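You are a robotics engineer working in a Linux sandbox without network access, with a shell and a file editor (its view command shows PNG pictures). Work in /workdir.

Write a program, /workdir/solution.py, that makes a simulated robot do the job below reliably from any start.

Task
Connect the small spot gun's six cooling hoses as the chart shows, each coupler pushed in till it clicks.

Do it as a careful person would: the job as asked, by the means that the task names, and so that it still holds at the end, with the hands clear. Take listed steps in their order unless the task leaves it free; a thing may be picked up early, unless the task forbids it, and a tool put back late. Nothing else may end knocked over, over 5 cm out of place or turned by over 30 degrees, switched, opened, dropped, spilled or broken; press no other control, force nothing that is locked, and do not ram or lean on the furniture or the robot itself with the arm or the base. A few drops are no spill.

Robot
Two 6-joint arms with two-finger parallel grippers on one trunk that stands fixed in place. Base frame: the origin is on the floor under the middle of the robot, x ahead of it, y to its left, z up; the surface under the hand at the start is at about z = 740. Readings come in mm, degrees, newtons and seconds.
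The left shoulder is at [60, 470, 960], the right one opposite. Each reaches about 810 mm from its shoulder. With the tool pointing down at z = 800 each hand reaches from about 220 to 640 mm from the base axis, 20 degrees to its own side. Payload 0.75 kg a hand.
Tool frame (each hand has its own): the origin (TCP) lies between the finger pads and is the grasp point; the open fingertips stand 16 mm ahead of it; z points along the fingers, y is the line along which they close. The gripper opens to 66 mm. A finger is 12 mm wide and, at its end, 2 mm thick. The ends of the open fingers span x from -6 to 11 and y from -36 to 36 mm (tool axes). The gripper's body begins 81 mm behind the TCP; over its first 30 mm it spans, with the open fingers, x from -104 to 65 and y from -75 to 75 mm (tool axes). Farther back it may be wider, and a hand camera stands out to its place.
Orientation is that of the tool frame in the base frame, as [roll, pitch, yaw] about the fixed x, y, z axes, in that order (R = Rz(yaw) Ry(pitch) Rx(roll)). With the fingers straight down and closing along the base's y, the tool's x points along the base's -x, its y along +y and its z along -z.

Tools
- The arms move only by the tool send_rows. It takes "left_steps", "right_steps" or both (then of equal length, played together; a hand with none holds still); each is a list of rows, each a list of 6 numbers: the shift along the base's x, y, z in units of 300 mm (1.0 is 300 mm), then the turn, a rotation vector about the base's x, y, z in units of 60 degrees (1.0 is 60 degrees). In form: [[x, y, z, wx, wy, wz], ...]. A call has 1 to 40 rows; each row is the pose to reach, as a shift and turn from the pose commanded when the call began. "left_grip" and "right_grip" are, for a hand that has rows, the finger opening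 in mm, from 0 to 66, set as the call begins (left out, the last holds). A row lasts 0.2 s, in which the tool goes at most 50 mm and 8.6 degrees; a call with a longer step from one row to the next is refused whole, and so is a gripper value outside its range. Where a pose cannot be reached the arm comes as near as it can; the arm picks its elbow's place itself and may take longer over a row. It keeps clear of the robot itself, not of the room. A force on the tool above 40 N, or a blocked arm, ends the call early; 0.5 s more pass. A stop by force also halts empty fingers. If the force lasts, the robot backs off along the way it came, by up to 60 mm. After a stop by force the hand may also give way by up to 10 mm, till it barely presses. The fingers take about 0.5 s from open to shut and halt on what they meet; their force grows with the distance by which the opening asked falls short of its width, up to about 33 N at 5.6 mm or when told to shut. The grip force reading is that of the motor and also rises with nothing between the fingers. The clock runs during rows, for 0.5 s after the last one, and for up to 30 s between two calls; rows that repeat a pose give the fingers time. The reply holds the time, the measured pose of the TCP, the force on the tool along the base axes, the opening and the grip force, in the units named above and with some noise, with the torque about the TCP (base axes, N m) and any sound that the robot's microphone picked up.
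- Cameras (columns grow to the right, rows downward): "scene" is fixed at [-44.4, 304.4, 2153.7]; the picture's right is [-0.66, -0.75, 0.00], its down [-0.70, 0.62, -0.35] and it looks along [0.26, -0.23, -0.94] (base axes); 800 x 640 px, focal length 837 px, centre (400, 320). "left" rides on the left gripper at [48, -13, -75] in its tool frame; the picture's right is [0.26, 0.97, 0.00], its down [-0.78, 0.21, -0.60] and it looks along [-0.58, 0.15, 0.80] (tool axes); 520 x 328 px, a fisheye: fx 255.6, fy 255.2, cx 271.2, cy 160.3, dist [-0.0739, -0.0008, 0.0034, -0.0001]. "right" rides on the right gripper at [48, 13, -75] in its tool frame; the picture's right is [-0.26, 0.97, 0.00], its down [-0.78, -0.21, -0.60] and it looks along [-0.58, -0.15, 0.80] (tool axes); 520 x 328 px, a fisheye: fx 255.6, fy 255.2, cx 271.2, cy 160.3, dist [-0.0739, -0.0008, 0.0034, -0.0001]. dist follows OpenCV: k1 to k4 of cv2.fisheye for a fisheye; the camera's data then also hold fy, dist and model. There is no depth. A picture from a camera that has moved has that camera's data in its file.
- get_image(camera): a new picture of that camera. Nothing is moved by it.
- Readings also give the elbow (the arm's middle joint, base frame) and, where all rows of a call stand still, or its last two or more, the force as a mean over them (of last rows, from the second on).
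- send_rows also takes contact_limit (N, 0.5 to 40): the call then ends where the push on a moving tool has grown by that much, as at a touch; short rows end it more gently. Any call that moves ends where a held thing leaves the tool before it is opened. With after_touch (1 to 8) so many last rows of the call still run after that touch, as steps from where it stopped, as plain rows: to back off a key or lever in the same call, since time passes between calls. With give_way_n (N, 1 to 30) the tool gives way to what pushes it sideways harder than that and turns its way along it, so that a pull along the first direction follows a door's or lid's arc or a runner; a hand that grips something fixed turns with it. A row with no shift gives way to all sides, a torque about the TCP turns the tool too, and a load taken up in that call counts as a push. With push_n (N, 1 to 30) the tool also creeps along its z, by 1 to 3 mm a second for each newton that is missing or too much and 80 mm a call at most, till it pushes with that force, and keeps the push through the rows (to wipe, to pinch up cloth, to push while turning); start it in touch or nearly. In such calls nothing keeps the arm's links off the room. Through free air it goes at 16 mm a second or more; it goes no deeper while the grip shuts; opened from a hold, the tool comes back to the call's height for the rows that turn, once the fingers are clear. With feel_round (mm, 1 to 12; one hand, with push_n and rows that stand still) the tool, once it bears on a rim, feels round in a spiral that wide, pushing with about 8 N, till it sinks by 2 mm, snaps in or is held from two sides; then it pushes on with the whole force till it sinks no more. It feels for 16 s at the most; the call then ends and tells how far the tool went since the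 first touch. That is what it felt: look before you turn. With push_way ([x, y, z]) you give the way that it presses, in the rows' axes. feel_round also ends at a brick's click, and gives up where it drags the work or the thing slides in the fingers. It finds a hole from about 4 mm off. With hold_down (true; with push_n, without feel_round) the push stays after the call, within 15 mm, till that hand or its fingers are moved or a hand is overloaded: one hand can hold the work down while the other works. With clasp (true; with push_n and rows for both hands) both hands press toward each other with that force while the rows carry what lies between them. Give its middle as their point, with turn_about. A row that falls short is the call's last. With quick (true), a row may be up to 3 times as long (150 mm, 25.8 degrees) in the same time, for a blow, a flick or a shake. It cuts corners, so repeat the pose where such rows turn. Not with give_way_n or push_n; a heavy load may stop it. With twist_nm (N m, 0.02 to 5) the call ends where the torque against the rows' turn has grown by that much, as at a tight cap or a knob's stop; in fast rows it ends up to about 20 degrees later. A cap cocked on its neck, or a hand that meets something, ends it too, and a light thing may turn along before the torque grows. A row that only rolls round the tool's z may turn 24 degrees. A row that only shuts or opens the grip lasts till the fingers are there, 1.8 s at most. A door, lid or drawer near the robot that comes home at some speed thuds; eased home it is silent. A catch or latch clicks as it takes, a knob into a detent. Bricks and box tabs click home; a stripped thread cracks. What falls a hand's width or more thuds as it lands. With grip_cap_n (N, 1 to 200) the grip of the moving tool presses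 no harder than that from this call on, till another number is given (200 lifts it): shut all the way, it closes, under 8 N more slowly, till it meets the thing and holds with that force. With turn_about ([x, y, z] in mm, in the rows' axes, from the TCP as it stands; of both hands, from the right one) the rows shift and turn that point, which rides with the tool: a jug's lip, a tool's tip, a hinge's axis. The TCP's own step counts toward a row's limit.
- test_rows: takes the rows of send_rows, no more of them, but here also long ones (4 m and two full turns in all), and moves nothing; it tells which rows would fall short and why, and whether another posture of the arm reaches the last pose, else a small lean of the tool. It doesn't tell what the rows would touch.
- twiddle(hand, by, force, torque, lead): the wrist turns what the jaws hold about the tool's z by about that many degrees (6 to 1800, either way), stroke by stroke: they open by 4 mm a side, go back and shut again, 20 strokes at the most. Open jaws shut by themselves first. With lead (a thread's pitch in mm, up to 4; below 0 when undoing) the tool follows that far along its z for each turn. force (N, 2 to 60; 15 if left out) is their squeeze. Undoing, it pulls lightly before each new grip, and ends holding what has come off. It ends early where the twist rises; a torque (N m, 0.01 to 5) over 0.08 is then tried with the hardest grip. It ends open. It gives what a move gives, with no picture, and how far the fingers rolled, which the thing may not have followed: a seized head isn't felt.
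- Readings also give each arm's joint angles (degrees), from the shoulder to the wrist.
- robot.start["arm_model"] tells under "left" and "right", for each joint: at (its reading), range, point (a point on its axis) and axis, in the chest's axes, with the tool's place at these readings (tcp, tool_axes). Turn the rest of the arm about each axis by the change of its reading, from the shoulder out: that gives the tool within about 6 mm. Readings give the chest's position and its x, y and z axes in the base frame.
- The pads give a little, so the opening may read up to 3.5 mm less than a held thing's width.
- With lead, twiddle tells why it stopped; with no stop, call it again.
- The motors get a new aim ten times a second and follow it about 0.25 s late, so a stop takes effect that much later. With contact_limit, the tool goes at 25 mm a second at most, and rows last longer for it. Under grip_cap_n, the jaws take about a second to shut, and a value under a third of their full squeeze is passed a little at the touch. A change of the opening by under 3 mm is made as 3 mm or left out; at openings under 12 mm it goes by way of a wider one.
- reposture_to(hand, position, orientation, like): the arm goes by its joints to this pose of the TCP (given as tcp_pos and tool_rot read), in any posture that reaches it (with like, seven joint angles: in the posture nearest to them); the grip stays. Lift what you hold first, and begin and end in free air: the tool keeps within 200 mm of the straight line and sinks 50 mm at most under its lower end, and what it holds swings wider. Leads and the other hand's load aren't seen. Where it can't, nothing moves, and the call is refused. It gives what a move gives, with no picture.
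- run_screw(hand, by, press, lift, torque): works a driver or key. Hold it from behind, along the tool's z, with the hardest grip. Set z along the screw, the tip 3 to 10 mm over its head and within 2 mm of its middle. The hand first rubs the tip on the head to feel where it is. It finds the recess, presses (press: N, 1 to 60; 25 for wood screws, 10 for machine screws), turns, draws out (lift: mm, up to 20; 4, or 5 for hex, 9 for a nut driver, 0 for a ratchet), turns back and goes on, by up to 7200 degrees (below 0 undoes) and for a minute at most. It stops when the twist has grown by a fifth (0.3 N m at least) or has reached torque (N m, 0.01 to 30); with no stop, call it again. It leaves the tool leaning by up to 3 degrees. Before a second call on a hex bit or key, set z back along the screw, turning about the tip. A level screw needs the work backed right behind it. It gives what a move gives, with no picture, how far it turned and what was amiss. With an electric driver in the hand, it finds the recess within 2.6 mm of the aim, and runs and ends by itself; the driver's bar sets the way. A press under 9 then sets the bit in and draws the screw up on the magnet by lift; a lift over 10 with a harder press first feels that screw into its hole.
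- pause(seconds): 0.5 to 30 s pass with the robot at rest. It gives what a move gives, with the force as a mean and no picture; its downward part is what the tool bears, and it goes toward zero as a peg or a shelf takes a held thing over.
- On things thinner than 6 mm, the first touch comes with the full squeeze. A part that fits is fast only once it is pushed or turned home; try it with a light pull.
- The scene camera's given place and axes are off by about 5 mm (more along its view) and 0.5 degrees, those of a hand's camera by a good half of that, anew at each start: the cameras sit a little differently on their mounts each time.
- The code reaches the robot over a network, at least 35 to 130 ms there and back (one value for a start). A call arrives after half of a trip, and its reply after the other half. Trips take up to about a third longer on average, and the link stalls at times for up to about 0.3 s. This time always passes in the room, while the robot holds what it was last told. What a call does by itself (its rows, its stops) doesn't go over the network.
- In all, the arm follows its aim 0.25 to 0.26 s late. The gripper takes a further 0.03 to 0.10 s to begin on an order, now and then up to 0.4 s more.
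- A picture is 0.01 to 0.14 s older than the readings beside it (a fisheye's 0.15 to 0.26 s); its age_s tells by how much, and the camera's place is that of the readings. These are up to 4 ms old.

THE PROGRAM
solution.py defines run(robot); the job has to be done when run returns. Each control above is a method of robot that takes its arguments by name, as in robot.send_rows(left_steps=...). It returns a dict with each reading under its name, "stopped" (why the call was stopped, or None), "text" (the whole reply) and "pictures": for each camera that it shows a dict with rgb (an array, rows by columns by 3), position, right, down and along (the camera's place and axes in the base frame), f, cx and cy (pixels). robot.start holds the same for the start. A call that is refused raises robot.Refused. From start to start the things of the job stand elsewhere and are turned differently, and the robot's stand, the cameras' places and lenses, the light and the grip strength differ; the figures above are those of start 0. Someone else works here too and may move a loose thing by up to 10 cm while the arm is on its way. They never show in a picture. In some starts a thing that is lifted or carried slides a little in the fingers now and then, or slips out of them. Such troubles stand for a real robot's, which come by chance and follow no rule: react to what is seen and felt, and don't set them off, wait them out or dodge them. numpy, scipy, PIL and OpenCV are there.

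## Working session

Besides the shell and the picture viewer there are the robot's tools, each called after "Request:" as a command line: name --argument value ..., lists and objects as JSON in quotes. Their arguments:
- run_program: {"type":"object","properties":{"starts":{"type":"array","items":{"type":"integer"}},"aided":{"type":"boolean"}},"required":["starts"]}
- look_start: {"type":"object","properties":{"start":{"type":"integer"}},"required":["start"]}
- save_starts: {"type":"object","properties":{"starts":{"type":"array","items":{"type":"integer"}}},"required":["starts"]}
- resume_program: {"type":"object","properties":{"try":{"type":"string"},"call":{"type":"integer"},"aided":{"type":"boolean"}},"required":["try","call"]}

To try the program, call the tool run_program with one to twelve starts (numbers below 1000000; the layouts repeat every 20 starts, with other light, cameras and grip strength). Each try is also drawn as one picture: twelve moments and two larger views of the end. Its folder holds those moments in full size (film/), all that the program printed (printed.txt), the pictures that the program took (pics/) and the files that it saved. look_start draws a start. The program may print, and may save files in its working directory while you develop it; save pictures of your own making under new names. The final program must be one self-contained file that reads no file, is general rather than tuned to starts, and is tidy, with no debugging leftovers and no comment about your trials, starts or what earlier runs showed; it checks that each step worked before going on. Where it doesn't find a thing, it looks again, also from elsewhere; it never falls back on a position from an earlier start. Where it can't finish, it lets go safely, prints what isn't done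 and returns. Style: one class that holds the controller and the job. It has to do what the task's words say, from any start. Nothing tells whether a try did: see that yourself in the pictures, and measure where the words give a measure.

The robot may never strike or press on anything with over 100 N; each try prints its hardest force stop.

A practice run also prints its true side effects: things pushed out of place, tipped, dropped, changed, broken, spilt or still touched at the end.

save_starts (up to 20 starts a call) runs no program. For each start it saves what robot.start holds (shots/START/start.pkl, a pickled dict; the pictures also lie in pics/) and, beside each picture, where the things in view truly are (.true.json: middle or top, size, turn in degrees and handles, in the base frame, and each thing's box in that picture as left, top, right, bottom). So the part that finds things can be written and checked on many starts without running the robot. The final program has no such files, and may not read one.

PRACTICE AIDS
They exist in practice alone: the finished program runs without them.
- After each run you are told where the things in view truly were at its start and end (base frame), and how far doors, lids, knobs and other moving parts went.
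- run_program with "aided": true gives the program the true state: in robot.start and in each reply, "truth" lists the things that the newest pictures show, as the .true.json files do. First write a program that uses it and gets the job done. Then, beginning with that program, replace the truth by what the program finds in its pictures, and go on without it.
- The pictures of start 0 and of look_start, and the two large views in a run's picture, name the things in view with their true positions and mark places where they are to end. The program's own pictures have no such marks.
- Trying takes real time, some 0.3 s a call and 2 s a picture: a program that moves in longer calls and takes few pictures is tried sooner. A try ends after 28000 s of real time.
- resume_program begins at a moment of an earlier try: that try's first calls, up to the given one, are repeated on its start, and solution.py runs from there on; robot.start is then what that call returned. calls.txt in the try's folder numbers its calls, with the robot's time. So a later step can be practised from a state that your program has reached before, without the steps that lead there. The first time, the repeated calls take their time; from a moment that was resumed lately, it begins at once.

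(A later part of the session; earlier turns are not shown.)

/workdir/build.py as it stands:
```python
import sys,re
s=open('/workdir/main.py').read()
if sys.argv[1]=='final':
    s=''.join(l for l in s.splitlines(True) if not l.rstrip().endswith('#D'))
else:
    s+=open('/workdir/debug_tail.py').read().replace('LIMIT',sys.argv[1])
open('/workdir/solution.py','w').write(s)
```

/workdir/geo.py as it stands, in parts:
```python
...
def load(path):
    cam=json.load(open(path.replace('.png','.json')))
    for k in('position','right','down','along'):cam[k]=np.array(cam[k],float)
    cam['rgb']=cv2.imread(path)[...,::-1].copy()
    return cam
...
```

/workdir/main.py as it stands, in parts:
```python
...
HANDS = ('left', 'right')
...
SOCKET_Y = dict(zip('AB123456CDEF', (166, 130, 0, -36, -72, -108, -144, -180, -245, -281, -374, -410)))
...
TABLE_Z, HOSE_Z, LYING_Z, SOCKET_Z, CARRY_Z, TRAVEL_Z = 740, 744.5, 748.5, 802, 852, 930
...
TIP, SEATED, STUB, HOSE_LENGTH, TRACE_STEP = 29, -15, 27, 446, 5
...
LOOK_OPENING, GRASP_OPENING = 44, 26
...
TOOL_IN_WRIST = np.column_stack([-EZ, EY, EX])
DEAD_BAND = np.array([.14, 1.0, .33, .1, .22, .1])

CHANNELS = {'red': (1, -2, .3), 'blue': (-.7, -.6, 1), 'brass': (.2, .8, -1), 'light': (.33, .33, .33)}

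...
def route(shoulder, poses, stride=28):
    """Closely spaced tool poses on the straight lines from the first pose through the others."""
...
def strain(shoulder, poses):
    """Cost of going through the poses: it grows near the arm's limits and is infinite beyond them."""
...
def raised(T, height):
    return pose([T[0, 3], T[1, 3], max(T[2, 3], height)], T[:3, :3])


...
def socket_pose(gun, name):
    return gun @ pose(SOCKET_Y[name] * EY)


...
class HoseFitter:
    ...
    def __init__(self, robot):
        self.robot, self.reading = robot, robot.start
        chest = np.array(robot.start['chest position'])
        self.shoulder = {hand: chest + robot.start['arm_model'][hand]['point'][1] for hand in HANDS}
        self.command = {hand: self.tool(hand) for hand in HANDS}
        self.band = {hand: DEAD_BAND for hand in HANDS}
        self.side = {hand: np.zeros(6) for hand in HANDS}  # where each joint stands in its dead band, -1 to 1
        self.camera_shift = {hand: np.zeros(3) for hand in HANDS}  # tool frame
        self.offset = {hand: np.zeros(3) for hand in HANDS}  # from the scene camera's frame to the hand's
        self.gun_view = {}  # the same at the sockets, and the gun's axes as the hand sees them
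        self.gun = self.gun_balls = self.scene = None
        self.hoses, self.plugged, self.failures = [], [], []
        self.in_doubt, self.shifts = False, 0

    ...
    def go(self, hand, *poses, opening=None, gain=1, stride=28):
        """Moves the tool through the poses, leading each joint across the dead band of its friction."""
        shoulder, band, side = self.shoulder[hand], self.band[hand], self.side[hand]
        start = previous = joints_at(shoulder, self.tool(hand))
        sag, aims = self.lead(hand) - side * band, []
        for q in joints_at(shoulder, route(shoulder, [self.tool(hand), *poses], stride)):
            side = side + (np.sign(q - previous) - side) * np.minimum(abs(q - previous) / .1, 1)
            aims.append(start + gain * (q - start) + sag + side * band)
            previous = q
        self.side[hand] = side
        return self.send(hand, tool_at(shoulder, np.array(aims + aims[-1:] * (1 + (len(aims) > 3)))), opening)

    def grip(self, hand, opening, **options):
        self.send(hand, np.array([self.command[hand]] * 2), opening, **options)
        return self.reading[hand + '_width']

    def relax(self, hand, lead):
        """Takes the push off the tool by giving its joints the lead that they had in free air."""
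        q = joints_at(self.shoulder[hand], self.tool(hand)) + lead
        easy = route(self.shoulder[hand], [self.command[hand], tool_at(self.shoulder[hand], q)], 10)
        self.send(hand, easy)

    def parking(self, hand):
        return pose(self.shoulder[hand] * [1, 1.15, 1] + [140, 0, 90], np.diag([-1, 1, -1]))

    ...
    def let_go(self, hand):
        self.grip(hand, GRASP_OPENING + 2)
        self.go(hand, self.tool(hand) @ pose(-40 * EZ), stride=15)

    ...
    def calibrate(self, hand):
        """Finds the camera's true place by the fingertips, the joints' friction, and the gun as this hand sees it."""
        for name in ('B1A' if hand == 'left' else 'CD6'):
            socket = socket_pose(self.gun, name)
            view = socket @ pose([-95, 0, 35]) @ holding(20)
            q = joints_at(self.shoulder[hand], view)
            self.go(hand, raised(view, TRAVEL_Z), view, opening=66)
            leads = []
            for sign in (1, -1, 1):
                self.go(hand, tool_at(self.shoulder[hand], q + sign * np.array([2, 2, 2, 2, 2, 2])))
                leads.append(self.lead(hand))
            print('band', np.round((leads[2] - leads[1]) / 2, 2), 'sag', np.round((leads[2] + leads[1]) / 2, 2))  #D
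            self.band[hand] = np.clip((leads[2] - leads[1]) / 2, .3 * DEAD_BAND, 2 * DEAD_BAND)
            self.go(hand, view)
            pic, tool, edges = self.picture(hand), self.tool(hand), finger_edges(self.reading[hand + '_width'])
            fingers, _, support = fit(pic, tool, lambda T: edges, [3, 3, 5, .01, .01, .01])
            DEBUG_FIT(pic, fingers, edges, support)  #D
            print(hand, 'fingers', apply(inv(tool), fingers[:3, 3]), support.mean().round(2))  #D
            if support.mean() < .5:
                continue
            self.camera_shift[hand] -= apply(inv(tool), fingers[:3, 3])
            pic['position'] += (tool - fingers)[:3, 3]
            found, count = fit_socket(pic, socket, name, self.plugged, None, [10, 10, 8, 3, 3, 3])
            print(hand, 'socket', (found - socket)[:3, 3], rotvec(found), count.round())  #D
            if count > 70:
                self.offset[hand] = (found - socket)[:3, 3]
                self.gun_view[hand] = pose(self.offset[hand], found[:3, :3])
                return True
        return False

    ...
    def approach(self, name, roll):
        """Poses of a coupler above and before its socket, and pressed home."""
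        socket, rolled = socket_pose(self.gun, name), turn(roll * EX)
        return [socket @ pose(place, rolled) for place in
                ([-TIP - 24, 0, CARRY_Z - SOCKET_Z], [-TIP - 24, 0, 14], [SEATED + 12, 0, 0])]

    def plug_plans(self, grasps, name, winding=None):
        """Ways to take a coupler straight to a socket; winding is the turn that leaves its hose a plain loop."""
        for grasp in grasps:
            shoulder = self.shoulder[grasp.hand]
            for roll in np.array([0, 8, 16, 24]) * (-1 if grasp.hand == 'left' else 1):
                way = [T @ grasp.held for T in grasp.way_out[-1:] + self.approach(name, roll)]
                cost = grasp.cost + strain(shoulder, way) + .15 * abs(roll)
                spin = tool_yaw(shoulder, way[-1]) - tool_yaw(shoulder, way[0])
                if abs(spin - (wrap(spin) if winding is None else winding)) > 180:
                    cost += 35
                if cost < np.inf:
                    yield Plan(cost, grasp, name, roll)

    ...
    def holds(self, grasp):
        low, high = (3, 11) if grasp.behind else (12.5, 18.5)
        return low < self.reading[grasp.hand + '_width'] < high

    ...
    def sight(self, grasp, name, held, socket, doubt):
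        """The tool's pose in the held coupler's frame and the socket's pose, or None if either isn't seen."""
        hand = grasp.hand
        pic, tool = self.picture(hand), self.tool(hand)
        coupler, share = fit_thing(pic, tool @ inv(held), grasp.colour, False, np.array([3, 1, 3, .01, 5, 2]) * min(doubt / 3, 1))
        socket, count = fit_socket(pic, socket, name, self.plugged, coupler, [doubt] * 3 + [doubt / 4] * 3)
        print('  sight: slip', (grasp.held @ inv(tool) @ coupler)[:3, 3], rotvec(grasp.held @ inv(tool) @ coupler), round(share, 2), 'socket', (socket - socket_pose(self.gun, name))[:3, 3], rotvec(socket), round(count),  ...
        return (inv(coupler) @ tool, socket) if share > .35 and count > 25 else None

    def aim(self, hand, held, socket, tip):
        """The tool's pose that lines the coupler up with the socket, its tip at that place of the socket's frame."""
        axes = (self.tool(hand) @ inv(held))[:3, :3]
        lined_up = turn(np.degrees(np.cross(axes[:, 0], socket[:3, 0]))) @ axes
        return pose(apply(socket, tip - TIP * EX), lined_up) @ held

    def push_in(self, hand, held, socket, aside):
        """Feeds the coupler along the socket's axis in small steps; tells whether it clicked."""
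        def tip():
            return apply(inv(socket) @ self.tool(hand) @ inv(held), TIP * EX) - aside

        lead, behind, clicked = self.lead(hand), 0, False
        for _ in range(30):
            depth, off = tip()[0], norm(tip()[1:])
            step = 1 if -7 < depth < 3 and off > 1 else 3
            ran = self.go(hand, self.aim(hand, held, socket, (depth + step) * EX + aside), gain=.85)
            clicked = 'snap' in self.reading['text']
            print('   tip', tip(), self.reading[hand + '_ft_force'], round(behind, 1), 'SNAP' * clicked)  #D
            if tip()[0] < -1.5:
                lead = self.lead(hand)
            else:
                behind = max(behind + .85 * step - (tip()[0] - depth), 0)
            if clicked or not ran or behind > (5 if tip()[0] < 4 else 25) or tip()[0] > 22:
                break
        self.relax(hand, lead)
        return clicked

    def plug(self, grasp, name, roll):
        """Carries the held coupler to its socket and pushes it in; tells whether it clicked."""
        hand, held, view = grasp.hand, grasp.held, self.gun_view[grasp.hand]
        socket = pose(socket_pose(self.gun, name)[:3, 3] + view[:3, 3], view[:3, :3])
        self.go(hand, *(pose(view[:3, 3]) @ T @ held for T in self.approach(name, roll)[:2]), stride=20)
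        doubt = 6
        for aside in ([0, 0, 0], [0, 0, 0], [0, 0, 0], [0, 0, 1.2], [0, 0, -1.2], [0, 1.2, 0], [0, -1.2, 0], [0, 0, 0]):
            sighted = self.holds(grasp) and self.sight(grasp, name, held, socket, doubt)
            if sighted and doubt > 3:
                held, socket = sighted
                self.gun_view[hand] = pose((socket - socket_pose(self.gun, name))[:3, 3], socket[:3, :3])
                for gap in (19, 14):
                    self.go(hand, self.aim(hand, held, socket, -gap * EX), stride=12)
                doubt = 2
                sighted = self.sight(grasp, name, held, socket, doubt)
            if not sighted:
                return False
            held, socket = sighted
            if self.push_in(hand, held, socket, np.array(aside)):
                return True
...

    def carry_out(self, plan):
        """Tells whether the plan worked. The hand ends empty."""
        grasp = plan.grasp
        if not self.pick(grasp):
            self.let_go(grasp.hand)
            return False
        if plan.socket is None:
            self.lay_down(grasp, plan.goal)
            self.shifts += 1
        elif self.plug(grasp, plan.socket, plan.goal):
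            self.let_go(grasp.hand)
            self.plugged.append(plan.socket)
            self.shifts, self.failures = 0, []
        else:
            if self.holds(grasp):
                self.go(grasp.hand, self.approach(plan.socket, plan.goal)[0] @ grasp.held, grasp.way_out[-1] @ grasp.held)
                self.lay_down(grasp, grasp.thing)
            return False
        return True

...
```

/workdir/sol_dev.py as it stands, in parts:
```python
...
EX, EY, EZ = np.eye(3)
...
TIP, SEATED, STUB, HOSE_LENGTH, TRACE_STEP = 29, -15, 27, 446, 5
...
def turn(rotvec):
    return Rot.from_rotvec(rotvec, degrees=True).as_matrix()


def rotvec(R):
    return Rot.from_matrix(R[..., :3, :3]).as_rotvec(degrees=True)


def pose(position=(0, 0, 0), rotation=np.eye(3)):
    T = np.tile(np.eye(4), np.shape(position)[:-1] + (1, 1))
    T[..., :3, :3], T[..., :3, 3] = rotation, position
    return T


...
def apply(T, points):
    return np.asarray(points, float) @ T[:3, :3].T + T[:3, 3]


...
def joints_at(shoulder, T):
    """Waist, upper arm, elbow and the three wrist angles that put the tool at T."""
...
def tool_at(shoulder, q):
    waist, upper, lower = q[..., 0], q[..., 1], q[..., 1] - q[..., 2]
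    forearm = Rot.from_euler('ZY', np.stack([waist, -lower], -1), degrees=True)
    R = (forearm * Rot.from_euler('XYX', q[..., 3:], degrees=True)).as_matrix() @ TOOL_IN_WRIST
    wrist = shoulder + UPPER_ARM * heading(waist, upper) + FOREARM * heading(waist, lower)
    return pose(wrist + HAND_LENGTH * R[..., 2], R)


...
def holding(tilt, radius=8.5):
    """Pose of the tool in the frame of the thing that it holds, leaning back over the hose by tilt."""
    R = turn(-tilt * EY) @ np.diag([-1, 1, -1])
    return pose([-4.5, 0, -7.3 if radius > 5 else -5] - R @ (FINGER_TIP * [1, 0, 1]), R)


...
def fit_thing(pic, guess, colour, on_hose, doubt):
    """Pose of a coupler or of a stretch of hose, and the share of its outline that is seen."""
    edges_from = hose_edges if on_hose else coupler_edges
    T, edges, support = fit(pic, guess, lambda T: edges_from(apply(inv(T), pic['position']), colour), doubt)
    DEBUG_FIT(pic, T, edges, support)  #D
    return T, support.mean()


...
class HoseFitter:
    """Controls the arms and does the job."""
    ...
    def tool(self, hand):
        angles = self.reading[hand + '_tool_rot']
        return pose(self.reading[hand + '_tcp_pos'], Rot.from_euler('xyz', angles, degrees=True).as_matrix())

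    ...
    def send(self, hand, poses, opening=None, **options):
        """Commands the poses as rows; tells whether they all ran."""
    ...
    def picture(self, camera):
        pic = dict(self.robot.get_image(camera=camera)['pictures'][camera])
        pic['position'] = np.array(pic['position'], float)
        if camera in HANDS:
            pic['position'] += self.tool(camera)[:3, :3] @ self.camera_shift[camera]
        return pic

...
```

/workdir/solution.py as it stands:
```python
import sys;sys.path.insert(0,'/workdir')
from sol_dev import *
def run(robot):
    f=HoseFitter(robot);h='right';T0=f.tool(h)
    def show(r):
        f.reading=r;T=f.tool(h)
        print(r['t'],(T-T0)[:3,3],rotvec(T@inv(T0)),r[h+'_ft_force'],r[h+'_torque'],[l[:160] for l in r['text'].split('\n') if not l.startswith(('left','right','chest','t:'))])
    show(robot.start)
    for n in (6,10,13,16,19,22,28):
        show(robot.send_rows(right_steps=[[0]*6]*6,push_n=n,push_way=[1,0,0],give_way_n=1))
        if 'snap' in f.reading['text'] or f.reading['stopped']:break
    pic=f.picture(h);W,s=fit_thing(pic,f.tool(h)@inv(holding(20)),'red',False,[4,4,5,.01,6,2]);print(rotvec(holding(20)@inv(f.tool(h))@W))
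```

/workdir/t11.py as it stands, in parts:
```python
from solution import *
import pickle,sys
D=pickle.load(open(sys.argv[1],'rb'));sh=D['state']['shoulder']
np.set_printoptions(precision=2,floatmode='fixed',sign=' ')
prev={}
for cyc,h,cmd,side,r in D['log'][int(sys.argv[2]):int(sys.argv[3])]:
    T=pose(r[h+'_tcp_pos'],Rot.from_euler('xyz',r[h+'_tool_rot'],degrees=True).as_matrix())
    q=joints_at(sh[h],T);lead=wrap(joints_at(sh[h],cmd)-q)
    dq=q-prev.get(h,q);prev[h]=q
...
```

View /workdir/runs/013_start0/film.png

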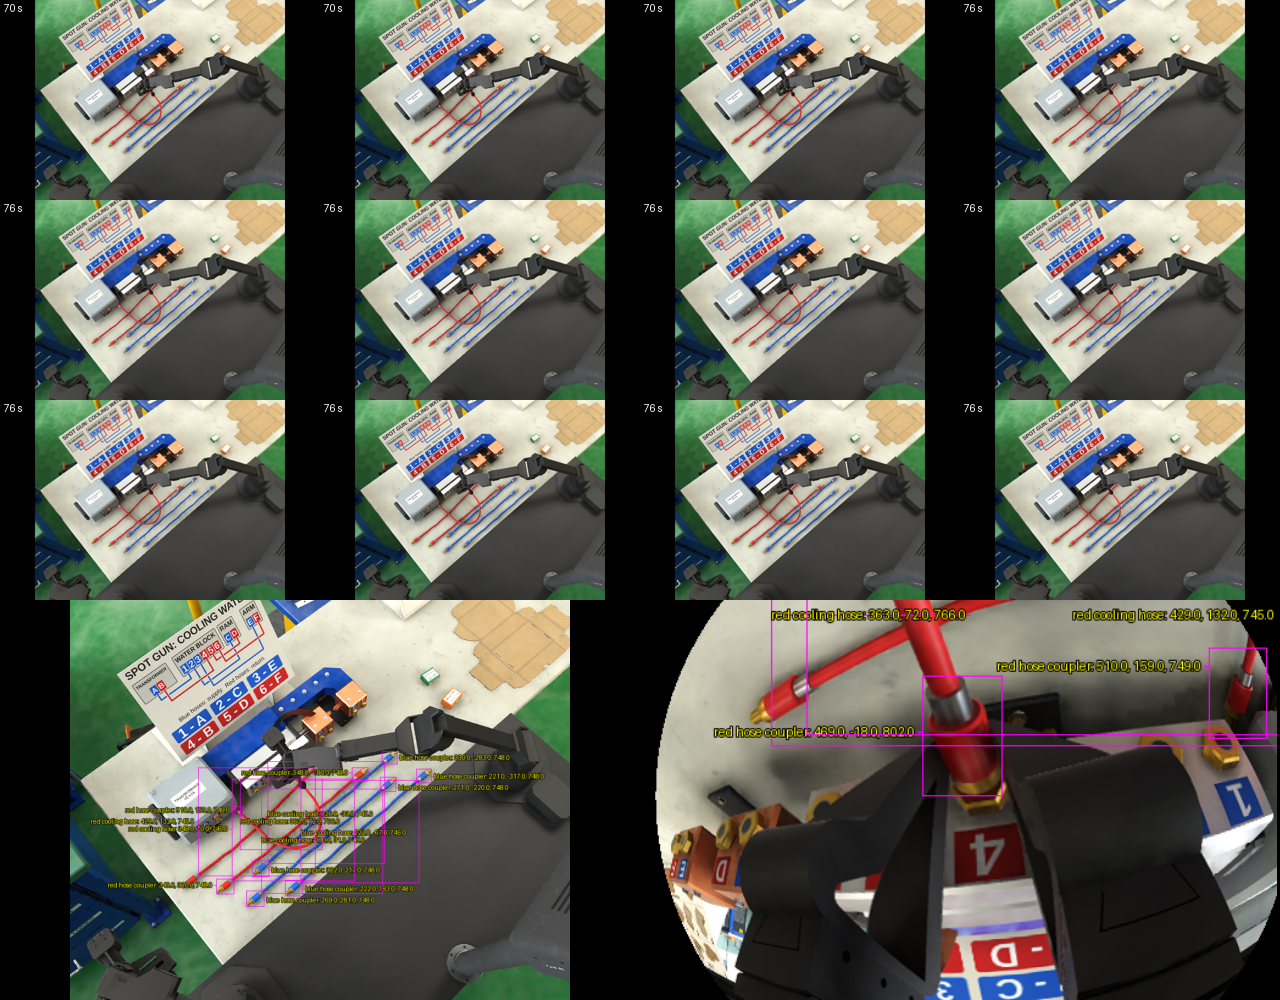

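```bash
cd /workdir && sed -i 's/from solution import/from main import/' t11.py && python3 t11.py runs/011_start0/log.pkl 28 66; grep -n -B30 -A3 snap runs/010_start0/printed.txt | tail -60; head -50 runs/011_start0/calls.txt | tail -20
```

```text
  68.9 r dq    0.0    0.0    0.0    0.0    0.0    0.0 | lead -0.15 -1.69 -3.07  0.19  1.49 -0.20 | d   4.8   3.6  -1.3 | F -12.4 -17.0   1.5 M  0.20 -0.20  0.07
  69.9 r dq   -0.1   -0.4   -0.8    0.1    0.3   -0.3 | lead -0.21 -1.70 -3.02  0.20  1.39 -0.31 | d   5.2   3.2  -1.7 | F -12.7 -17.0   1.3 M  0.20 -0.24  0.09
  70.9 r dq   -0.2   -0.3   -0.6    0.1    0.2   -0.3 | lead -0.21 -1.74 -3.03  0.20  1.34 -0.37 | d   5.2   3.3  -2.0 | F -14.0 -17.6   0.7 M  0.22 -0.20  0.08
  71.9 r dq   -0.1   -0.6   -1.0    0.2    0.8   -0.1 | lead -0.29 -1.60 -2.70  0.15  0.78 -0.63 | d   6.0   3.2  -2.0 | F -15.0 -19.6   3.2 M  0.14 -0.23  0.01
  72.8 r dq   -0.2   -0.3   -0.5    0.2    0.1   -0.4 | lead -0.28 -1.59 -2.62 -0.25  0.51 -0.69 | d   7.2   3.1  -1.8 | F -18.7 -23.4   4.1 M  0.15 -0.27 -0.08
  73.8 r dq   -0.2   -0.0   -0.0   -0.0   -0.3   -0.5 | lead -0.24 -1.82 -3.06 -0.44  0.82 -0.59 | d   7.8   3.3  -1.9 | F -11.7 -10.0   7.4 M -0.31  0.15 -0.30
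  74.8 r dq   -0.1   -0.3   -0.7    0.2    0.5   -0.1 | lead -0.34 -2.01 -3.31 -0.27  0.86 -0.71 | d   8.4   3.2  -2.6 | F -22.3 -25.3   6.3 M  0.13 -0.28 -0.19
  75.8 r dq   -0.0   -0.2   -0.2   -0.2    0.0    0.0 | lead -0.47 -2.17 -3.69 -0.57  0.89 -0.99 | d  10.9   2.8  -1.9 | F -22.1 -23.7   8.6 M -0.21  0.07 -0.32
  76.8 r dq    0.0   -0.4   -0.7    0.1    0.6   -0.0 | lead -0.65 -2.18 -3.75 -0.51  0.51 -1.33 | d  13.0   2.9  -1.5 | F  -0.3   1.1   1.6 M  0.21 -0.14  0.00
  77.5 r dq    0.0   -0.8   -1.6    0.3    1.5    0.0 | lead -0.19 -0.76 -1.28 -0.06 -0.11 -0.14 | d   4.3   2.2  -0.6 | F -23.1 -27.7   2.9 M  0.16 -0.17  0.11
  78.9 r dq    0.2    0.5    1.1   -0.7   -1.0    0.7 | lead  0.32  1.00  0.51  0.20 -0.12  0.25 | d  -2.8   3.0   7.5 | F  13.5  16.1  -2.5 M -0.17  0.25 -0.05
  80.9 r dq    2.8    4.3    9.4   -0.6   -3.6    3.6 | lead  0.21  1.99  0.89 -0.38 -0.37  0.30 | d   0.0   2.4  15.8 | F  12.7  18.5  -5.2 M -0.25  0.22 -0.09
  82.1 r dq   -0.1    0.2   -1.3   -0.9    0.5   -0.4 | lead -0.16  1.95  0.19 -0.11 -0.06  0.11 | d   3.7   2.1  19.1 | F  -1.2  -1.9  -7.9 M  0.28 -0.05  0.05
  83.0 r dq   -0.6    0.0    0.0    0.5   -0.1   -0.2 | lead -0.24 -0.39 -0.45  0.31  0.30 -0.29 | d   1.4  -1.0  -1.9 | F  -7.8 -11.5   0.8 M  0.09 -0.12  0.05
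  84.3 r dq   -1.3   -1.4   -4.0    4.0    3.2   -3.7 | lead -0.08 -0.82 -0.28  0.07  0.34 -0.06 | d  -0.5  -2.0  -7.1 | F -12.1 -16.8   1.6 M  0.19 -0.21  0.03
  85.3 r dq   -0.3   -1.1   -1.2    0.6    0.6   -0.7 | lead -0.25 -0.62  0.05  0.15 -0.00 -0.15 | d   0.5  -2.9  -6.7 | F -12.4 -15.0   1.0 M  0.17 -0.17  0.08
  86.2 r dq   -0.4   -0.2   -0.3    0.1   -0.1   -0.4 | lead -0.16 -0.69 -0.13  0.14  0.24 -0.07 | d  -0.2  -2.5  -6.7 | F -14.2 -18.4   1.2 M  0.24 -0.20  0.07
  87.2 r dq   -0.2   -0.4   -0.7    0.1    0.2   -0.3 | lead -0.19 -0.81 -0.41  0.22  0.44 -0.14 | d   0.1  -2.3  -6.4 | F -14.1 -17.5   1.4 M  0.17 -0.23  0.06
  88.2 r dq   -0.2   -0.4   -0.8    0.1    0.4   -0.3 | lead -0.19 -0.91 -0.53  0.28  0.49 -0.13 | d   0.1  -2.1  -6.9 | F -13.3 -18.1   1.4 M  0.19 -0.24  0.07
  89.2 r dq   -0.3   -0.3   -0.6    0.1    0.2   -0.4 | lead -0.07 -1.10 -0.87  0.32  0.71 -0.03 | d  -0.7  -0.9  -7.2 | F -14.3 -18.9   0.5 M  0.22 -0.20  0.07
  90.2 r dq    0.0   -0.5   -0.7    0.0    0.4    0.0 | lead -0.09 -0.99 -0.90  0.38  0.73 -0.16 | d  -0.5  -0.7  -5.9 | F -13.9 -18.8   1.8 M  0.20 -0.28  0.08
  91.1 r dq   -0.0   -0.0   -0.0    0.0   -0.0   -0.1 | lead -0.13 -1.10 -1.30  0.40  1.00 -0.25 | d   0.3  -0.4  -5.0 | F -13.1 -16.2   1.2 M  0.19 -0.23  0.08
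  92.1 r dq   -0.0   -0.1   -0.1    0.0    0.2   -0.0 | lead -0.16 -1.17 -1.60  0.37  1.06 -0.31 | d   1.2   0.1  -4.1 | F -14.3 -16.5   0.4 M  0.23 -0.22  0.09
  93.1 r dq   -0.1   -0.2   -0.9    0.1    0.5   -0.2 | lead -0.09 -1.09 -1.13 -0.04  0.77 -0.12 | d   0.9  -0.9  -5.5 | F -15.8 -18.6   0.7 M  0.20 -0.21  0.04
  94.1 r dq   -0.1   -0.5   -1.0    0.1    0.7    0.0 | lead -0.17 -1.02 -0.71 -0.05  0.14 -0.36 | d   1.6  -1.1  -6.7 | F -18.2 -20.4   3.4 M  0.16 -0.23 -0.08
  95.0 r dq   -0.1   -0.2   -0.4   -0.2    0.1    0.0 | lead -0.30 -1.05 -0.61 -0.13 -0.32 -0.78 | d   3.4  -1.3  -7.4 | F -19.7 -23.7   5.9 M  0.19 -0.17 -0.10
  96.0 r dq   -0.1   -0.3   -0.6    0.1    0.2   -0.3 | lead -0.38 -1.15 -0.58  0.30 -0.50 -1.03 | d   3.0  -1.0  -8.8 | F -12.5 -13.4   6.1 M -0.33 -0.01 -0.18
  97.0 r dq   -0.2   -0.2   -0.4    0.3    0.0   -0.7 | lead -0.40 -1.35 -0.82  0.03 -0.41 -0.86 | d   4.0  -1.3  -9.4 | F -22.8 -25.4   6.7 M  0.11 -0.32 -0.15
  98.0 r dq   -0.1   -0.3   -0.4   -0.0    0.2   -0.2 | lead -0.48 -1.43 -0.99 -0.48 -0.46 -0.75 | d   6.4  -2.3  -8.9 | F -23.4 -24.4   7.2 M  0.18 -0.25 -0.16
  98.9 r dq   -0.0   -0.3   -0.6    0.1    0.5   -0.2 | lead -0.60 -1.45 -1.05 -0.73 -0.78 -0.56 | d   8.7  -2.5  -8.6 | F -27.0 -27.6   9.0 M  0.12 -0.33 -0.17
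  99.8 r dq    0.0   -0.1   -0.3    0.0    0.3    0.1 | lead -0.71 -1.55 -1.24 -1.07 -1.03 -0.44 | d  11.3  -2.7  -8.1 | F  -4.4  -5.8   1.3 M  0.22 -0.19  0.03
 100.6 r dq    0.0    0.0    0.1   -0.0   -0.1    0.0 | lead -0.19 -0.84 -0.50  0.23  0.49 -0.15 | d   0.1  -2.3  -6.4 | F -11.5 -13.4   1.0 M  0.20 -0.24  0.04
 101.8 r dq    0.1    0.8    1.7   -0.5   -1.4   -0.1 | lead  0.38  0.77  1.08  0.28  0.63  0.96 | d  -6.8  -1.2   1.5 | F  23.9  26.8  -2.4 M -0.18  0.19  0.10
 103.7 r dq    3.0    4.3   10.4   -0.8   -2.7    5.3 | lead  0.14  1.50  0.09  0.06 -0.07  0.36 | d   0.9   4.1  14.6 | F  14.2  19.9  -4.8 M -0.20  0.22 -0.09
 105.1 r dq   -0.1   -0.5   -4.8   -0.6    2.2   -0.8 | lead -0.10 -0.85 -0.37 -0.29  0.11 -0.06 | d   1.2  -1.7  -6.5 | F -13.4 -18.1   0.8 M  0.31 -0.08  0.06
 106.3 r dq   -0.6   -0.1    1.2   -0.0   -1.3   -0.6 | lead -0.23 -1.12 -0.00  0.43  0.09 -0.22 | d  -1.2  -3.5 -11.8 | F   0.3   1.7   3.5 M -0.25  0.09 -0.07
 107.8 r dq   -1.8   -3.9   -8.4    5.8    7.2   -4.2 | lead -0.13 -1.10 -0.86  0.20  0.44 -0.16 | d   0.4  -0.8  -6.9 | F -15.0 -19.4   0.6 M  0.17 -0.25  0.03
 108.7 r dq   -0.5   -1.0   -2.0    0.6    1.4   -0.8 | lead -0.09 -1.07 -0.88  0.37  0.49 -0.23 | d  -0.4  -0.3  -6.6 | F -16.5 -18.5   1.1 M  0.16 -0.26  0.06
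39-tip [ 1.5 -3.1 -1.7] ax [-0.2 -0.2] F [-15.3, 7.8, 3.1] e [-0.06  0.07 -0.29 -0.34  0.23  0.63]  
40-  H [ 2.4  1.8 14.5] [-54.1  -0.3  18. ] 0.6 G [490.6  95.4 798.8] [-0.8  1.1  2.3] 78.0 tip [ 0.9 -3.2 -1.2] axis [57.  -0.5 -0.6]
41---- 0 1.5
42-tip [-4.6 -0.2  3.9] ax [-0.3  0.2] F [-10.1, 6.3, 2.5] e [ 0.21 -0.05 -0.22 -0.66  0.28  1.03]  
43-tip [-1.5  1.4  1.9] ax [0.2 0.2] F [-10.9, 6.5, 2.4] e [ 0.29  0.06 -0.49 -0.18  0.47  0.62]  
44-tip [ 1.6 -1.3  2.5] ax [ 0.2 -0.1] F [-11.0, 8.1, 1.4] e [ 0.13 -0.08  0.06 -0.35 -0.18  0.51]  
45-tip [ 1.8 -2.2  1.8] ax [ 0.  -0.2] F [-9.3, 2.8, 6.1] e [-0.13  0.12 -0.16 -0.84 -0.57  0.57]  
46-  H [ 2.6  1.7 14.4] [-54.1  -0.4  17.8] 0.58 G [490.5  95.3 798.8] [-0.8  1.1  2.2] 75.0 tip [ 1.  -2.3  2.4] axis [57.  -0.3 -0.4]
47---- 0 -1.5
48-tip [-5.5 -1.5 -1.2] ax [0.1 0.1] F [-10.1, 7.1, 2.0] e [ 0.16 -0.27  0.12 -0.59  0.25  0.93]  
49-tip [-0.6  0.  -1.1] ax [0.3 0.1] F [-10.0, 7.1, 2.1] e [ 0.24 -0.33  0.3  -0.57  0.16  0.76]  
50-tip [ 1.1  1.2 -0.7] ax [0.2 0.2] F [-11.1, 7.5, 1.9] e [ 0.25 -0.06 -0.06 -0.28  0.29  0.38]  
51-tip [ 3.9 -0.3 -0.6] ax [-0.2 -0.1] F [-13.0, 7.3, 3.9] e [ 0.21  0.02  0.06 -0.52 -0.04  0.77]  
52-  H [ 2.6  1.6 14.8] [-53.7  -0.6  19.2] 0.61 G [490.6  95.3 798.8] [-0.8  1.   2.1] 70.0 tip [ 2.9 -0.6 -0.8] axis [57.  -0.6 -1.9]
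53---- 0 0
54-tip [-3.3  0.7  2.6] ax [0.  0.2] F [-9.6, 7.7, 1.9] e [ 0.25  0.04  0.15 -0.38 -0.23  0.82]  
55-tip [-1.8 -0.5 -0.1] ax [0.  0.1] F [-9.7, 7.2, 3.7] e [ 0.1  -0.04  0.17 -0.18 -0.61  0.5 ]  
56-tip [ 0.8  1.1 -1. ] ax [0.1 0.1] F [-9.9, 6.6, 3.2] e [ 0.09 -0.02 -0.14  0.12  0.03  0.11]  
57-tip [4.3 0.  0. ] ax [ 0.1 -0.1] F [-12.8, 7.8, 1.6] e [ 0.11 -0.05  0.01 -0.12 -0.18  0.26]  
58-  H [ 2.7  1.5 14.9] [-53.9  -0.4  18.5] 0.61 G [490.9  95.2 798.5] [-0.7  1.1  2.4] 68.0 tip [ 3.6 -0.2 -0.2] axis [57.  -0.4 -1. ]
59-tip [ 5.2 -0.3 -0.1] ax [-0.1 -0.3] F [-14.7, 8.7, 3.9] e [ 0.11  0.08 -0.12 -0.66 -0.28  0.78]  
60-tip [ 6.7 -0.3 -0.3] ax [-0.  -0.2] F [-16.5, 10.1, 7.5] e [ 0.09  0.12 -0.18 -1.11 -0.45  1.16]  
61-tip [ 7.8 -0.3 -0.2] ax [ 0.1 -0.1] F [-15.7, 7.9, 6.8] e [ 0.01  0.22 -0.36 -1.22 -0.33  1.05]  
62-tip [10.4 -0.2 -0.2] ax [-0.1 -0. ] F [-19.7, 10.5, 7.0] e [-0.05  0.12 -0.22 -1.07 -0.49  0.9 ]  
63-tip [10.8 -0.5 -1. ] ax [-0.1 -0.1] F [-23.9, 11.6, 7.3] e [-0.31  0.1  -0.36 -0.67 -0.63  0.62]  
64-tip [11.1 -0.8 -1.7] ax [ 0.2 -0.6] F [-28.0, 13.7, 8.0] e [-0.35 -0.03 -0.26 -1.49 -1.35  0.98]  
65-tip [12.1 -0.8 -1.8] ax [ 0.4 -0.3] F [-11.4, -0.4, 5.3] e [-0.5  -1.31 -0.28 -1.83 -1.38  0.78]  
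66-tip [12.2 -0.9 -1.9] ax [ 0.  -0.3] F [-14.9, 0.9, 0.5] e [-0.68 -1.59 -0.48 -2.03 -1.37  0.59]  
67-tip [12.4 -0.8 -1.8] ax [-0.4 -0.4] F [-23.8, 6.3, -3.7] e [-0.81 -1.77 -0.61 -2.39 -1.42  1.11]  
68-tip [14.4 -0.9 -0.7] ax [-0.3  0.2] F [-22.4, 5.3, -3.2] e [-1.01 -1.84 -0.75 -1.88 -1.26  0.99]  
69:tip [16.2 -0.8 -0.9] ax [-0.2 -0. ] F [-27.7, 7.8, 5.4] e [-1.14 -0.25 -0.7  -1.61 -0.91  0.81]  ['heard: snap']
70-  H [ 2.3  1.8 15.5] [-54.8  -1.8  15.6] 0.56 G [492.7  95.  798.5] [-0.9  1.1  2.6] 27.0 tip [14.7 -1.2  0.6] axis [56.9 -2.4  2.1]
31 63.8 s send_rows
32 63.9 s get_image
33 65.0 s send_rows
34 66.0 s send_rows
35 67.0 s send_rows
36 68.0 s send_rows
37 68.9 s send_rows
38 69.9 s send_rows
39 70.9 s send_rows
40 71.9 s send_rows
41 72.8 s send_rows
42 73.8 s send_rows
43 74.8 s send_rows
44 75.8 s send_rows
45 76.8 s send_rows
46 77.5 s send_rows
47 78.9 s send_rows
48 80.9 s send_rows
49 82.1 s send_rows
50 83.0 s send_rows
```

```bash
cd /workdir && cat > solution.py <<'EOF'
import sys;sys.path.insert(0,'/workdir')
from sol_dev import *
import pickle
KP=np.array([300,265,227,110,110,110.])
def run(robot):
    f=HoseFitter(robot);h='right';T0=f.tool(h);sh=f.shoulder[h]
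    L=pickle.load(open('/workdir/runs/011_start0/log.pkl','rb'))['log']
    f.command[h]=[c for cy,hh,c,s,r in L if abs(r['t']-70.9)<.05][0]
    held=holding(20);axis=turn([2.4,3,1])[:,0]
    lead=f.lead(h);print(lead)
    def show():
        r=f.reading;T=f.tool(h)
        print(r['t'],apply(T@inv(held),TIP*EX)-apply(T0@inv(held),TIP*EX),rotvec(T@inv(T0)),(f.command[h]-T)[:3,3],r[h+'_ft_force'],r[h+'_torque'],[l[:60] for l in r['text'].split('\n') if not l.startswith(('left','right','chest','t:'))])
    show()
    for n in (3,6,9,12,15,18,21,24,27,30):
        tip=lambda T:(T@inv(held))[...,:3,3]
        d=(tip(f.tool(h))-tip(T0))@axis
        q=joints_at(sh,pose((d+1)*axis)@T0)
        J=(tip(tool_at(sh,q+.01*np.eye(6)))-tip(tool_at(sh,q)))/1000/np.radians(.01)
        ff=np.degrees(J@axis*n/KP)
        f.send(h,np.array([tool_at(sh,q+lead+ff)]*2));print(n,ff,end=' ');show()
        if 'snap' in f.reading['text'] or f.reading['stopped']:break
    pic=f.picture(h);W,s=fit_thing(pic,f.tool(h)@inv(holding(20)),'red',False,[4,4,5,.01,6,2]);print(rotvec(holding(20)@inv(f.tool(h))@W))
EOF
```

```text
(no output)
```

Request:
resume_program --try "011_start0" --call 39

```text
start 0: the program ran to its end; ended at 76 s after 6 calls; force stops 1, the hardest at 40 N; side effects: gh red hose b is still touched; picture: runs/014_start0/film.png
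truly, at the start (base frame, mm): blue cooling hose middle [222.0, -67.0, 745.0]; blue hose coupler middle [222.0, 183.0, 748.0], turned 0.0 degrees; blue hose coupler middle [221.0, -317.0, 748.0], turned 0.0 degrees; blue cooling hose middle [270.0, 31.0, 745.0]; blue hose coupler middle [269.0, 281.0, 748.0], turned 0.0 degrees; blue hose coupler middle [271.0, -220.0, 748.0], turned 0.0 degrees; blue cooling hose middle [326.0, -33.0, 745.0]; blue hose coupler middle [322.0, 217.0, 748.0], turned 1.0 degrees; blue hose coupler middle [330.0, -283.0, 748.0], turned 1.0 degrees; red cooling hose middle [348.0, 70.0, 745.0]; red hose coupler middle [349.0, 320.0, 748.0], turned 0.0 degrees; red hose coupler middle [348.0, -180.0, 748.0], turned 0.0 degrees; red cooling hose middle [399.0, -112.0, 747.0]; red hose coupler middle [468.0, 127.0, 749.0], turned -110.0 degrees; red hose coupler middle [356.0, -358.0, 748.0], turned -7.0 degrees; red cooling hose middle [429.0, 132.0, 745.0]
truly, at the end (base frame, mm): blue cooling hose middle [222.0, -67.0, 745.0]; blue hose coupler middle [222.0, 183.0, 748.0], turned 0.0 degrees; blue hose coupler middle [221.0, -317.0, 748.0], turned 0.0 degrees; blue cooling hose middle [270.0, 31.0, 745.0]; blue hose coupler middle [269.0, 281.0, 748.0], turned 0.0 degrees; blue hose coupler middle [271.0, -220.0, 748.0], turned 0.0 degrees; blue cooling hose middle [326.0, -33.0, 745.0]; blue hose coupler middle [322.0, 217.0, 748.0], turned 1.0 degrees; blue hose coupler middle [330.0, -283.0, 748.0], turned 1.0 degrees; red cooling hose middle [348.0, 70.0, 745.0]; red hose coupler middle [349.0, 320.0, 748.0], turned 0.0 degrees; red hose coupler middle [348.0, -180.0, 748.0], turned 0.0 degrees; red cooling hose middle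 [362.0, 72.0, 768.0]; red hose coupler middle [510.0, 160.0, 749.0], turned -89.0 degrees; red hose coupler middle [467.0, -18.0, 803.0], turned 61.0 degrees; red cooling hose middle [429.0, 132.0, 745.0]
[-0.2 -1.8 -3.   0.2  1.3 -0.4]
70.9 [0. 0. 0.] [-0.  0. -0.] [ 5.4  3.2 -2.2] [-12.9, -17.5, 1.4] [0.22, -0.22, 0.08] []
3 [-0.3  0.  -0.1 -0.2 -0.2 -0. ] 71.9 [ 1.9 -0.2 -0.5] [-0.  0. -0.] [ 7.7  2.2 -0.3] [-15.7, -18.9, 2.4] [0.12, -0.17, 0.06] []
6 [-0.5  0.1 -0.2 -0.5 -0.3 -0. ] 72.8 [ 3.2 -0.4 -0.8] [-0.   0.1 -0. ] [11.6  1.3  1.3] [-15.4, -16.2, 2.7] [-0.2, 0.27, -0.22] []
9 [-0.8  0.1 -0.4 -0.7 -0.5 -0. ] 73.8 [ 6.8 -0.3 -0.7] [ 0.1  0.  -0.4] [12.5 -0.2  2.7] [-15.5, -13.2, 4.0] [-0.15, 0.05, -0.15] []
12 [-1.   0.2 -0.5 -0.9 -0.6 -0. ] 74.8 [ 7.7 -0.1 -0.6] [ 0.2  0.2 -0.3] [18.5 -1.7  3.8] [-27.4, -25.1, 4.2] [0.12, -0.25, -0.1] []
   !! 75.7 right ['stopped in row 2 (right hand): the force on the tool passed its limit at 40 N (the readings are from after the stop); the commanded pose is now the measured one']
15 [-1.3  0.2 -0.6 -1.2 -0.8 -0. ] 75.7 [ 7.9  0.1 -0.8] [-0.   0.4 -0.6] [0. 0. 0.] [3.8, 6.5, 1.4] [0.19, -0.14, -0.03] ['stops so far: 1, the hardest at 40 N', 'stopped in row 2 (right hand): the force on the tool passed ']
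[ 0.   0.  -0.4]
```

```bash
cd /workdir && python3 - <<'EOF'
s=open('solution.py').read()
s=s.replace("KP=np.array([300,","KP=np.array([220,").replace("(3,6,9,12,15,18,21,24,27,30)","(6,24)").replace("(d+1)*axis","(d+4)*axis")
open('solution.py','w').write(s)
EOF
```

```text
(no output)
```

Request:
resume_program --try "011_start0" --call 39

```text
start 0: the program ran to its end; ended at 73 s after 3 calls; force stops 1, the hardest at 40 N; side effects: gh red hose b is still touched; picture: runs/015_start0/film.png
truly, at the start (base frame, mm): blue cooling hose middle [222.0, -67.0, 745.0]; blue hose coupler middle [222.0, 183.0, 748.0], turned 0.0 degrees; blue hose coupler middle [221.0, -317.0, 748.0], turned 0.0 degrees; blue cooling hose middle [270.0, 31.0, 745.0]; blue hose coupler middle [269.0, 281.0, 748.0], turned 0.0 degrees; blue hose coupler middle [271.0, -220.0, 748.0], turned 0.0 degrees; blue cooling hose middle [326.0, -33.0, 745.0]; blue hose coupler middle [322.0, 217.0, 748.0], turned 1.0 degrees; blue hose coupler middle [330.0, -283.0, 748.0], turned 1.0 degrees; red cooling hose middle [348.0, 70.0, 745.0]; red hose coupler middle [349.0, 320.0, 748.0], turned 0.0 degrees; red hose coupler middle [348.0, -180.0, 748.0], turned 0.0 degrees; red cooling hose middle [399.0, -112.0, 747.0]; red hose coupler middle [468.0, 127.0, 749.0], turned -110.0 degrees; red hose coupler middle [356.0, -358.0, 748.0], turned -7.0 degrees; red cooling hose middle [429.0, 132.0, 745.0]
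truly, at the end (base frame, mm): blue cooling hose middle [222.0, -67.0, 745.0]; blue hose coupler middle [222.0, 183.0, 748.0], turned 0.0 degrees; blue hose coupler middle [221.0, -317.0, 748.0], turned 0.0 degrees; blue cooling hose middle [270.0, 31.0, 745.0]; blue hose coupler middle [269.0, 281.0, 748.0], turned 0.0 degrees; blue hose coupler middle [271.0, -220.0, 748.0], turned 0.0 degrees; blue cooling hose middle [326.0, -33.0, 745.0]; blue hose coupler middle [322.0, 217.0, 748.0], turned 1.0 degrees; blue hose coupler middle [330.0, -283.0, 748.0], turned 1.0 degrees; red cooling hose middle [348.0, 70.0, 745.0]; red hose coupler middle [349.0, 320.0, 748.0], turned 0.0 degrees; red hose coupler middle [348.0, -180.0, 748.0], turned 0.0 degrees; red cooling hose middle [364.0, 72.0, 767.0]; red hose coupler middle [510.0, 160.0, 749.0], turned -90.0 degrees; red hose coupler middle [472.0, -18.0, 802.0], turned 83.0 degrees; red cooling hose middle [429.0, 132.0, 745.0]
[-0.2 -1.8 -3.   0.2  1.3 -0.4]
70.9 [0. 0. 0.] [-0.  0. -0.] [ 5.4  3.2 -2.2] [-12.9, -17.5, 1.4] [0.22, -0.22, 0.08] []
6 [-0.7  0.1 -0.2 -0.5 -0.3 -0. ] 71.9 [ 5.8 -0.2 -0.5] [ 0.3 -0.1 -0.3] [11.5 -0.4  1.1] [-19.2, -19.7, 2.4] [0.28, 0.0, -0.04] []
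   !! 72.9 right ['stopped in row 2 (right hand): the force on the tool passed its limit at 40 N (the readings are from after the stop); the commanded pose is now the measured one']
24 [-2.8  0.4 -1.  -1.9 -1.3 -0. ] 72.9 [13.2 -0.2 -0.8] [ 0.4 -0.3 -0.6] [0. 0. 0.] [12.2, 16.1, 2.5] [-0.23, 0.05, -0.09] ['heard: snap', 'stops so far: 1, the hardest at 40 N', 'stopped in row 2 (right hand): the force on the tool passed ']
[-0.   0.8  0.1]
```

```bash
cd /workdir && cp main.py main_v1.py && python3 - <<'EOF'
s=open('main.py').read()
def rep(a,b,cnt=1):
    global s
    assert s.count(a)==cnt,(a,s.count(a))
    s=s.replace(a,b)
rep("DEAD_BAND = np.array([.14, 1.0, .33, .1, .22, .1])\n","DEAD_BAND = np.array([.14, 1.0, .33, .1, .22, .1])\nSTIFFNESS = np.array([220, 265, 227, 110, 110, 110])  # N m per radian\n")
rep("        self.band = {hand: DEAD_BAND for hand in HANDS}\n","")
rep("""        shoulder, band, side = self.shoulder[hand], self.band[hand], self.side[hand]
        start = previous = joints_at(shoulder, self.tool(hand))
        sag, aims = self.lead(hand) - side * band, []
        for q in joints_at(shoulder, route(shoulder, [self.tool(hand), *poses], stride)):
            side = side + (np.sign(q - previous) - side) * np.minimum(abs(q - previous) / .1, 1)
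            aims.append(start + gain * (q - start) + sag + side * band)
            previous = q
""","""        shoulder, side = self.shoulder[hand], self.side[hand]
        start = previous = joints_at(shoulder, self.tool(hand))
        sag, aims = self.lead(hand) - side * DEAD_BAND, []
        for q in joints_at(shoulder, route(shoulder, [self.tool(hand), *poses], stride)):
            side = side + (np.sign(q - previous) - side) * np.minimum(abs(q - previous) / .1, 1)
            kept = np.exp(-(abs(q - start).max() / 30) ** 2)
            aims.append(start + gain * (q - start) + kept * sag + side * DEAD_BAND)
            previous = q
""")
a=s.index("    def relax(self");b=s.index("    def parking(self")
s=s[:a]+'''    def press(self, hand, tool, held, lead, force):
        """Pushes the held coupler along its axis at that pose of the tool; lead is what the joints need in free air."""
        shoulder, coupler = self.shoulder[hand], tool @ inv(held)
        q = joints_at(shoulder, tool)
        levers = (inv(coupler) @ tool_at(shoulder, q + .01 * np.eye(6)) @ inv(held))[:, 0, 3] / np.radians(10)
        goal = tool_at(shoulder, q + lead + np.degrees(force * levers / STIFFNESS))
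        return self.send(hand, np.array([*route(shoulder, [self.command[hand], goal], 45 if force else 10), goal]))

'''+s[b:]
rep("""            q = joints_at(self.shoulder[hand], view)
            self.go(hand, raised(view, TRAVEL_Z), view, opening=66)
            leads = []
            for sign in (1, -1, 1):
                self.go(hand, tool_at(self.shoulder[hand], q + sign * np.array([2, 2, 2, 2, 2, 2])))
                leads.append(self.lead(hand))
            print('band', np.round((leads[2] - leads[1]) / 2, 2), 'sag', np.round((leads[2] + leads[1]) / 2, 2))  #D
            self.band[hand] = np.clip((leads[2] - leads[1]) / 2, .3 * DEAD_BAND, 2 * DEAD_BAND)
            self.go(hand, view)
""","""            self.go(hand, raised(view, TRAVEL_Z), view, opening=66)
            self.grip(hand, 66)
""")
rep("""Finds the camera's true place by the fingertips, the joints' friction, and the gun as this hand sees it.""","""Finds the camera's true place by the fingertips, and the gun as this hand sees it.""")
rep("""            shoulder = self.shoulder[grasp.hand]
            for roll in np.array([0, 8, 16, 24]) * (-1 if grasp.hand == 'left' else 1):
                way = [T @ grasp.held for T in grasp.way_out[-1:] + self.approach(name, roll)]
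                cost = grasp.cost + strain(shoulder, way) + .15 * abs(roll)
""","""            shoulder, outward = self.shoulder[grasp.hand], 1 if grasp.hand == 'left' else -1
            hemmed = any(SOCKET_Y[other] - SOCKET_Y[name] == 36 * outward for other in self.plugged)
            for roll in np.array([0, 8, 16] + [24] * (not hemmed)) * -outward:
                way = [T @ grasp.held for T in grasp.way_out[-1:] + self.approach(name, roll)]
                stretch = max(52 - joints_at(shoulder, way[-1])[2], 0)
                cost = grasp.cost + strain(shoulder, way) + .3 * stretch + (.3 if hemmed else .12) * abs(roll)
""")
rep("[SEATED + 12, 0, 0])]","[SEATED + 8, 0, 0])]")
a=s.index("    def push_in(self");b=s.index("    def carry_out(self")
s=s[:a]+'''    def push_in(self, hand, held, socket, aside):
        """Feeds the coupler into the bore in small steps, then pushes it home; tells whether it clicked."""
        def tip():
            return apply(inv(socket) @ self.tool(hand) @ inv(held), TIP * EX) - aside

        def ahead(step):
            return self.aim(hand, held, socket, (tip()[0] + step) * EX + aside)

        for _ in range(16):
            depth, off = tip()[0], norm(tip()[1:])
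            if depth > -1.5:
                break
            self.go(hand, ahead(1 if depth > -7 and off > 1 else 3), gain=.85)
            print('   tip', tip(), self.reading[hand + '_ft_force'])  #D
        lead, clicked = self.lead(hand), False
        for force, least_depth in ((0, -9), (3, -9), (6, -9), (9, 3), (14, 6), (22, 7), (30, 7), (38, 7), (46, 7)):
            if clicked or not least_depth < tip()[0] < 24:
                break
            if not self.press(hand, ahead(3), held, lead, force):
                lead = np.zeros(6)
            clicked = 'snap' in self.reading['text']
            print('   press', force, tip(), self.reading[hand + '_ft_force'], 'SNAP' * clicked)  #D
        self.press(hand, self.tool(hand), held, lead, 0)
        return clicked

    def plug(self, grasp, name, roll):
        """Carries the held coupler to its socket and pushes it in; tells whether it clicked."""
        hand, held, view = grasp.hand, grasp.held, self.gun_view[grasp.hand]
        socket = pose(socket_pose(self.gun, name)[:3, 3] + view[:3, 3], view[:3, :3])
        self.go(hand, *(pose(view[:3, 3]) @ T @ held for T in self.approach(name, roll)[:2]), stride=20)
        sighted = self.sight(grasp, name, held, socket, 6)
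        for aside in ([0, 0, 0], [0, 0, 0], [0, 0, 1.2], [0, 0, -1.2], [0, 1.2, 0], [0, -1.2, 0]):
            if not sighted:
                break
            held, socket = sighted
            self.gun_view[hand] = pose((socket - socket_pose(self.gun, name))[:3, 3], socket[:3, :3])
            for gap in (19, 14):
                self.go(hand, self.aim(hand, held, socket, -gap * EX), stride=12)
            sighted = self.sight(grasp, name, held, socket, 2)
            if sighted:
                held, socket = sighted
                if self.push_in(hand, held, socket, np.array(aside)):
                    return True
                for gap in (8, 24):
                    self.go(hand, self.aim(hand, held, socket, -gap * EX), stride=6)
                sighted = self.sight(grasp, name, held, socket, 4)
        return False

'''+s[b:]
rep("""        return (inv(coupler) @ tool, socket) if share > .35 and count > 25 else None
""","""        slip = grasp.held @ inv(tool) @ coupler
        firm = self.holds(grasp) and abs(slip[0, 3]) < 6 and abs(slip[2, 3]) < 5 and norm(rotvec(slip)) < 14
        return (inv(coupler) @ tool, socket) if firm and share > .35 and count > 25 else None
""")
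rep("""        self.grip(hand, GRASP_OPENING + 2)
""","""        self.grip(hand, GRASP_OPENING - 1)
""")
open('main.py','w').write(s)
EOF
python3 build.py 99 && python3 -c "import solution"
```

```text
(no output)
```

```bash
cd /workdir && python3 build.py 4
```

```text
(no output)
```

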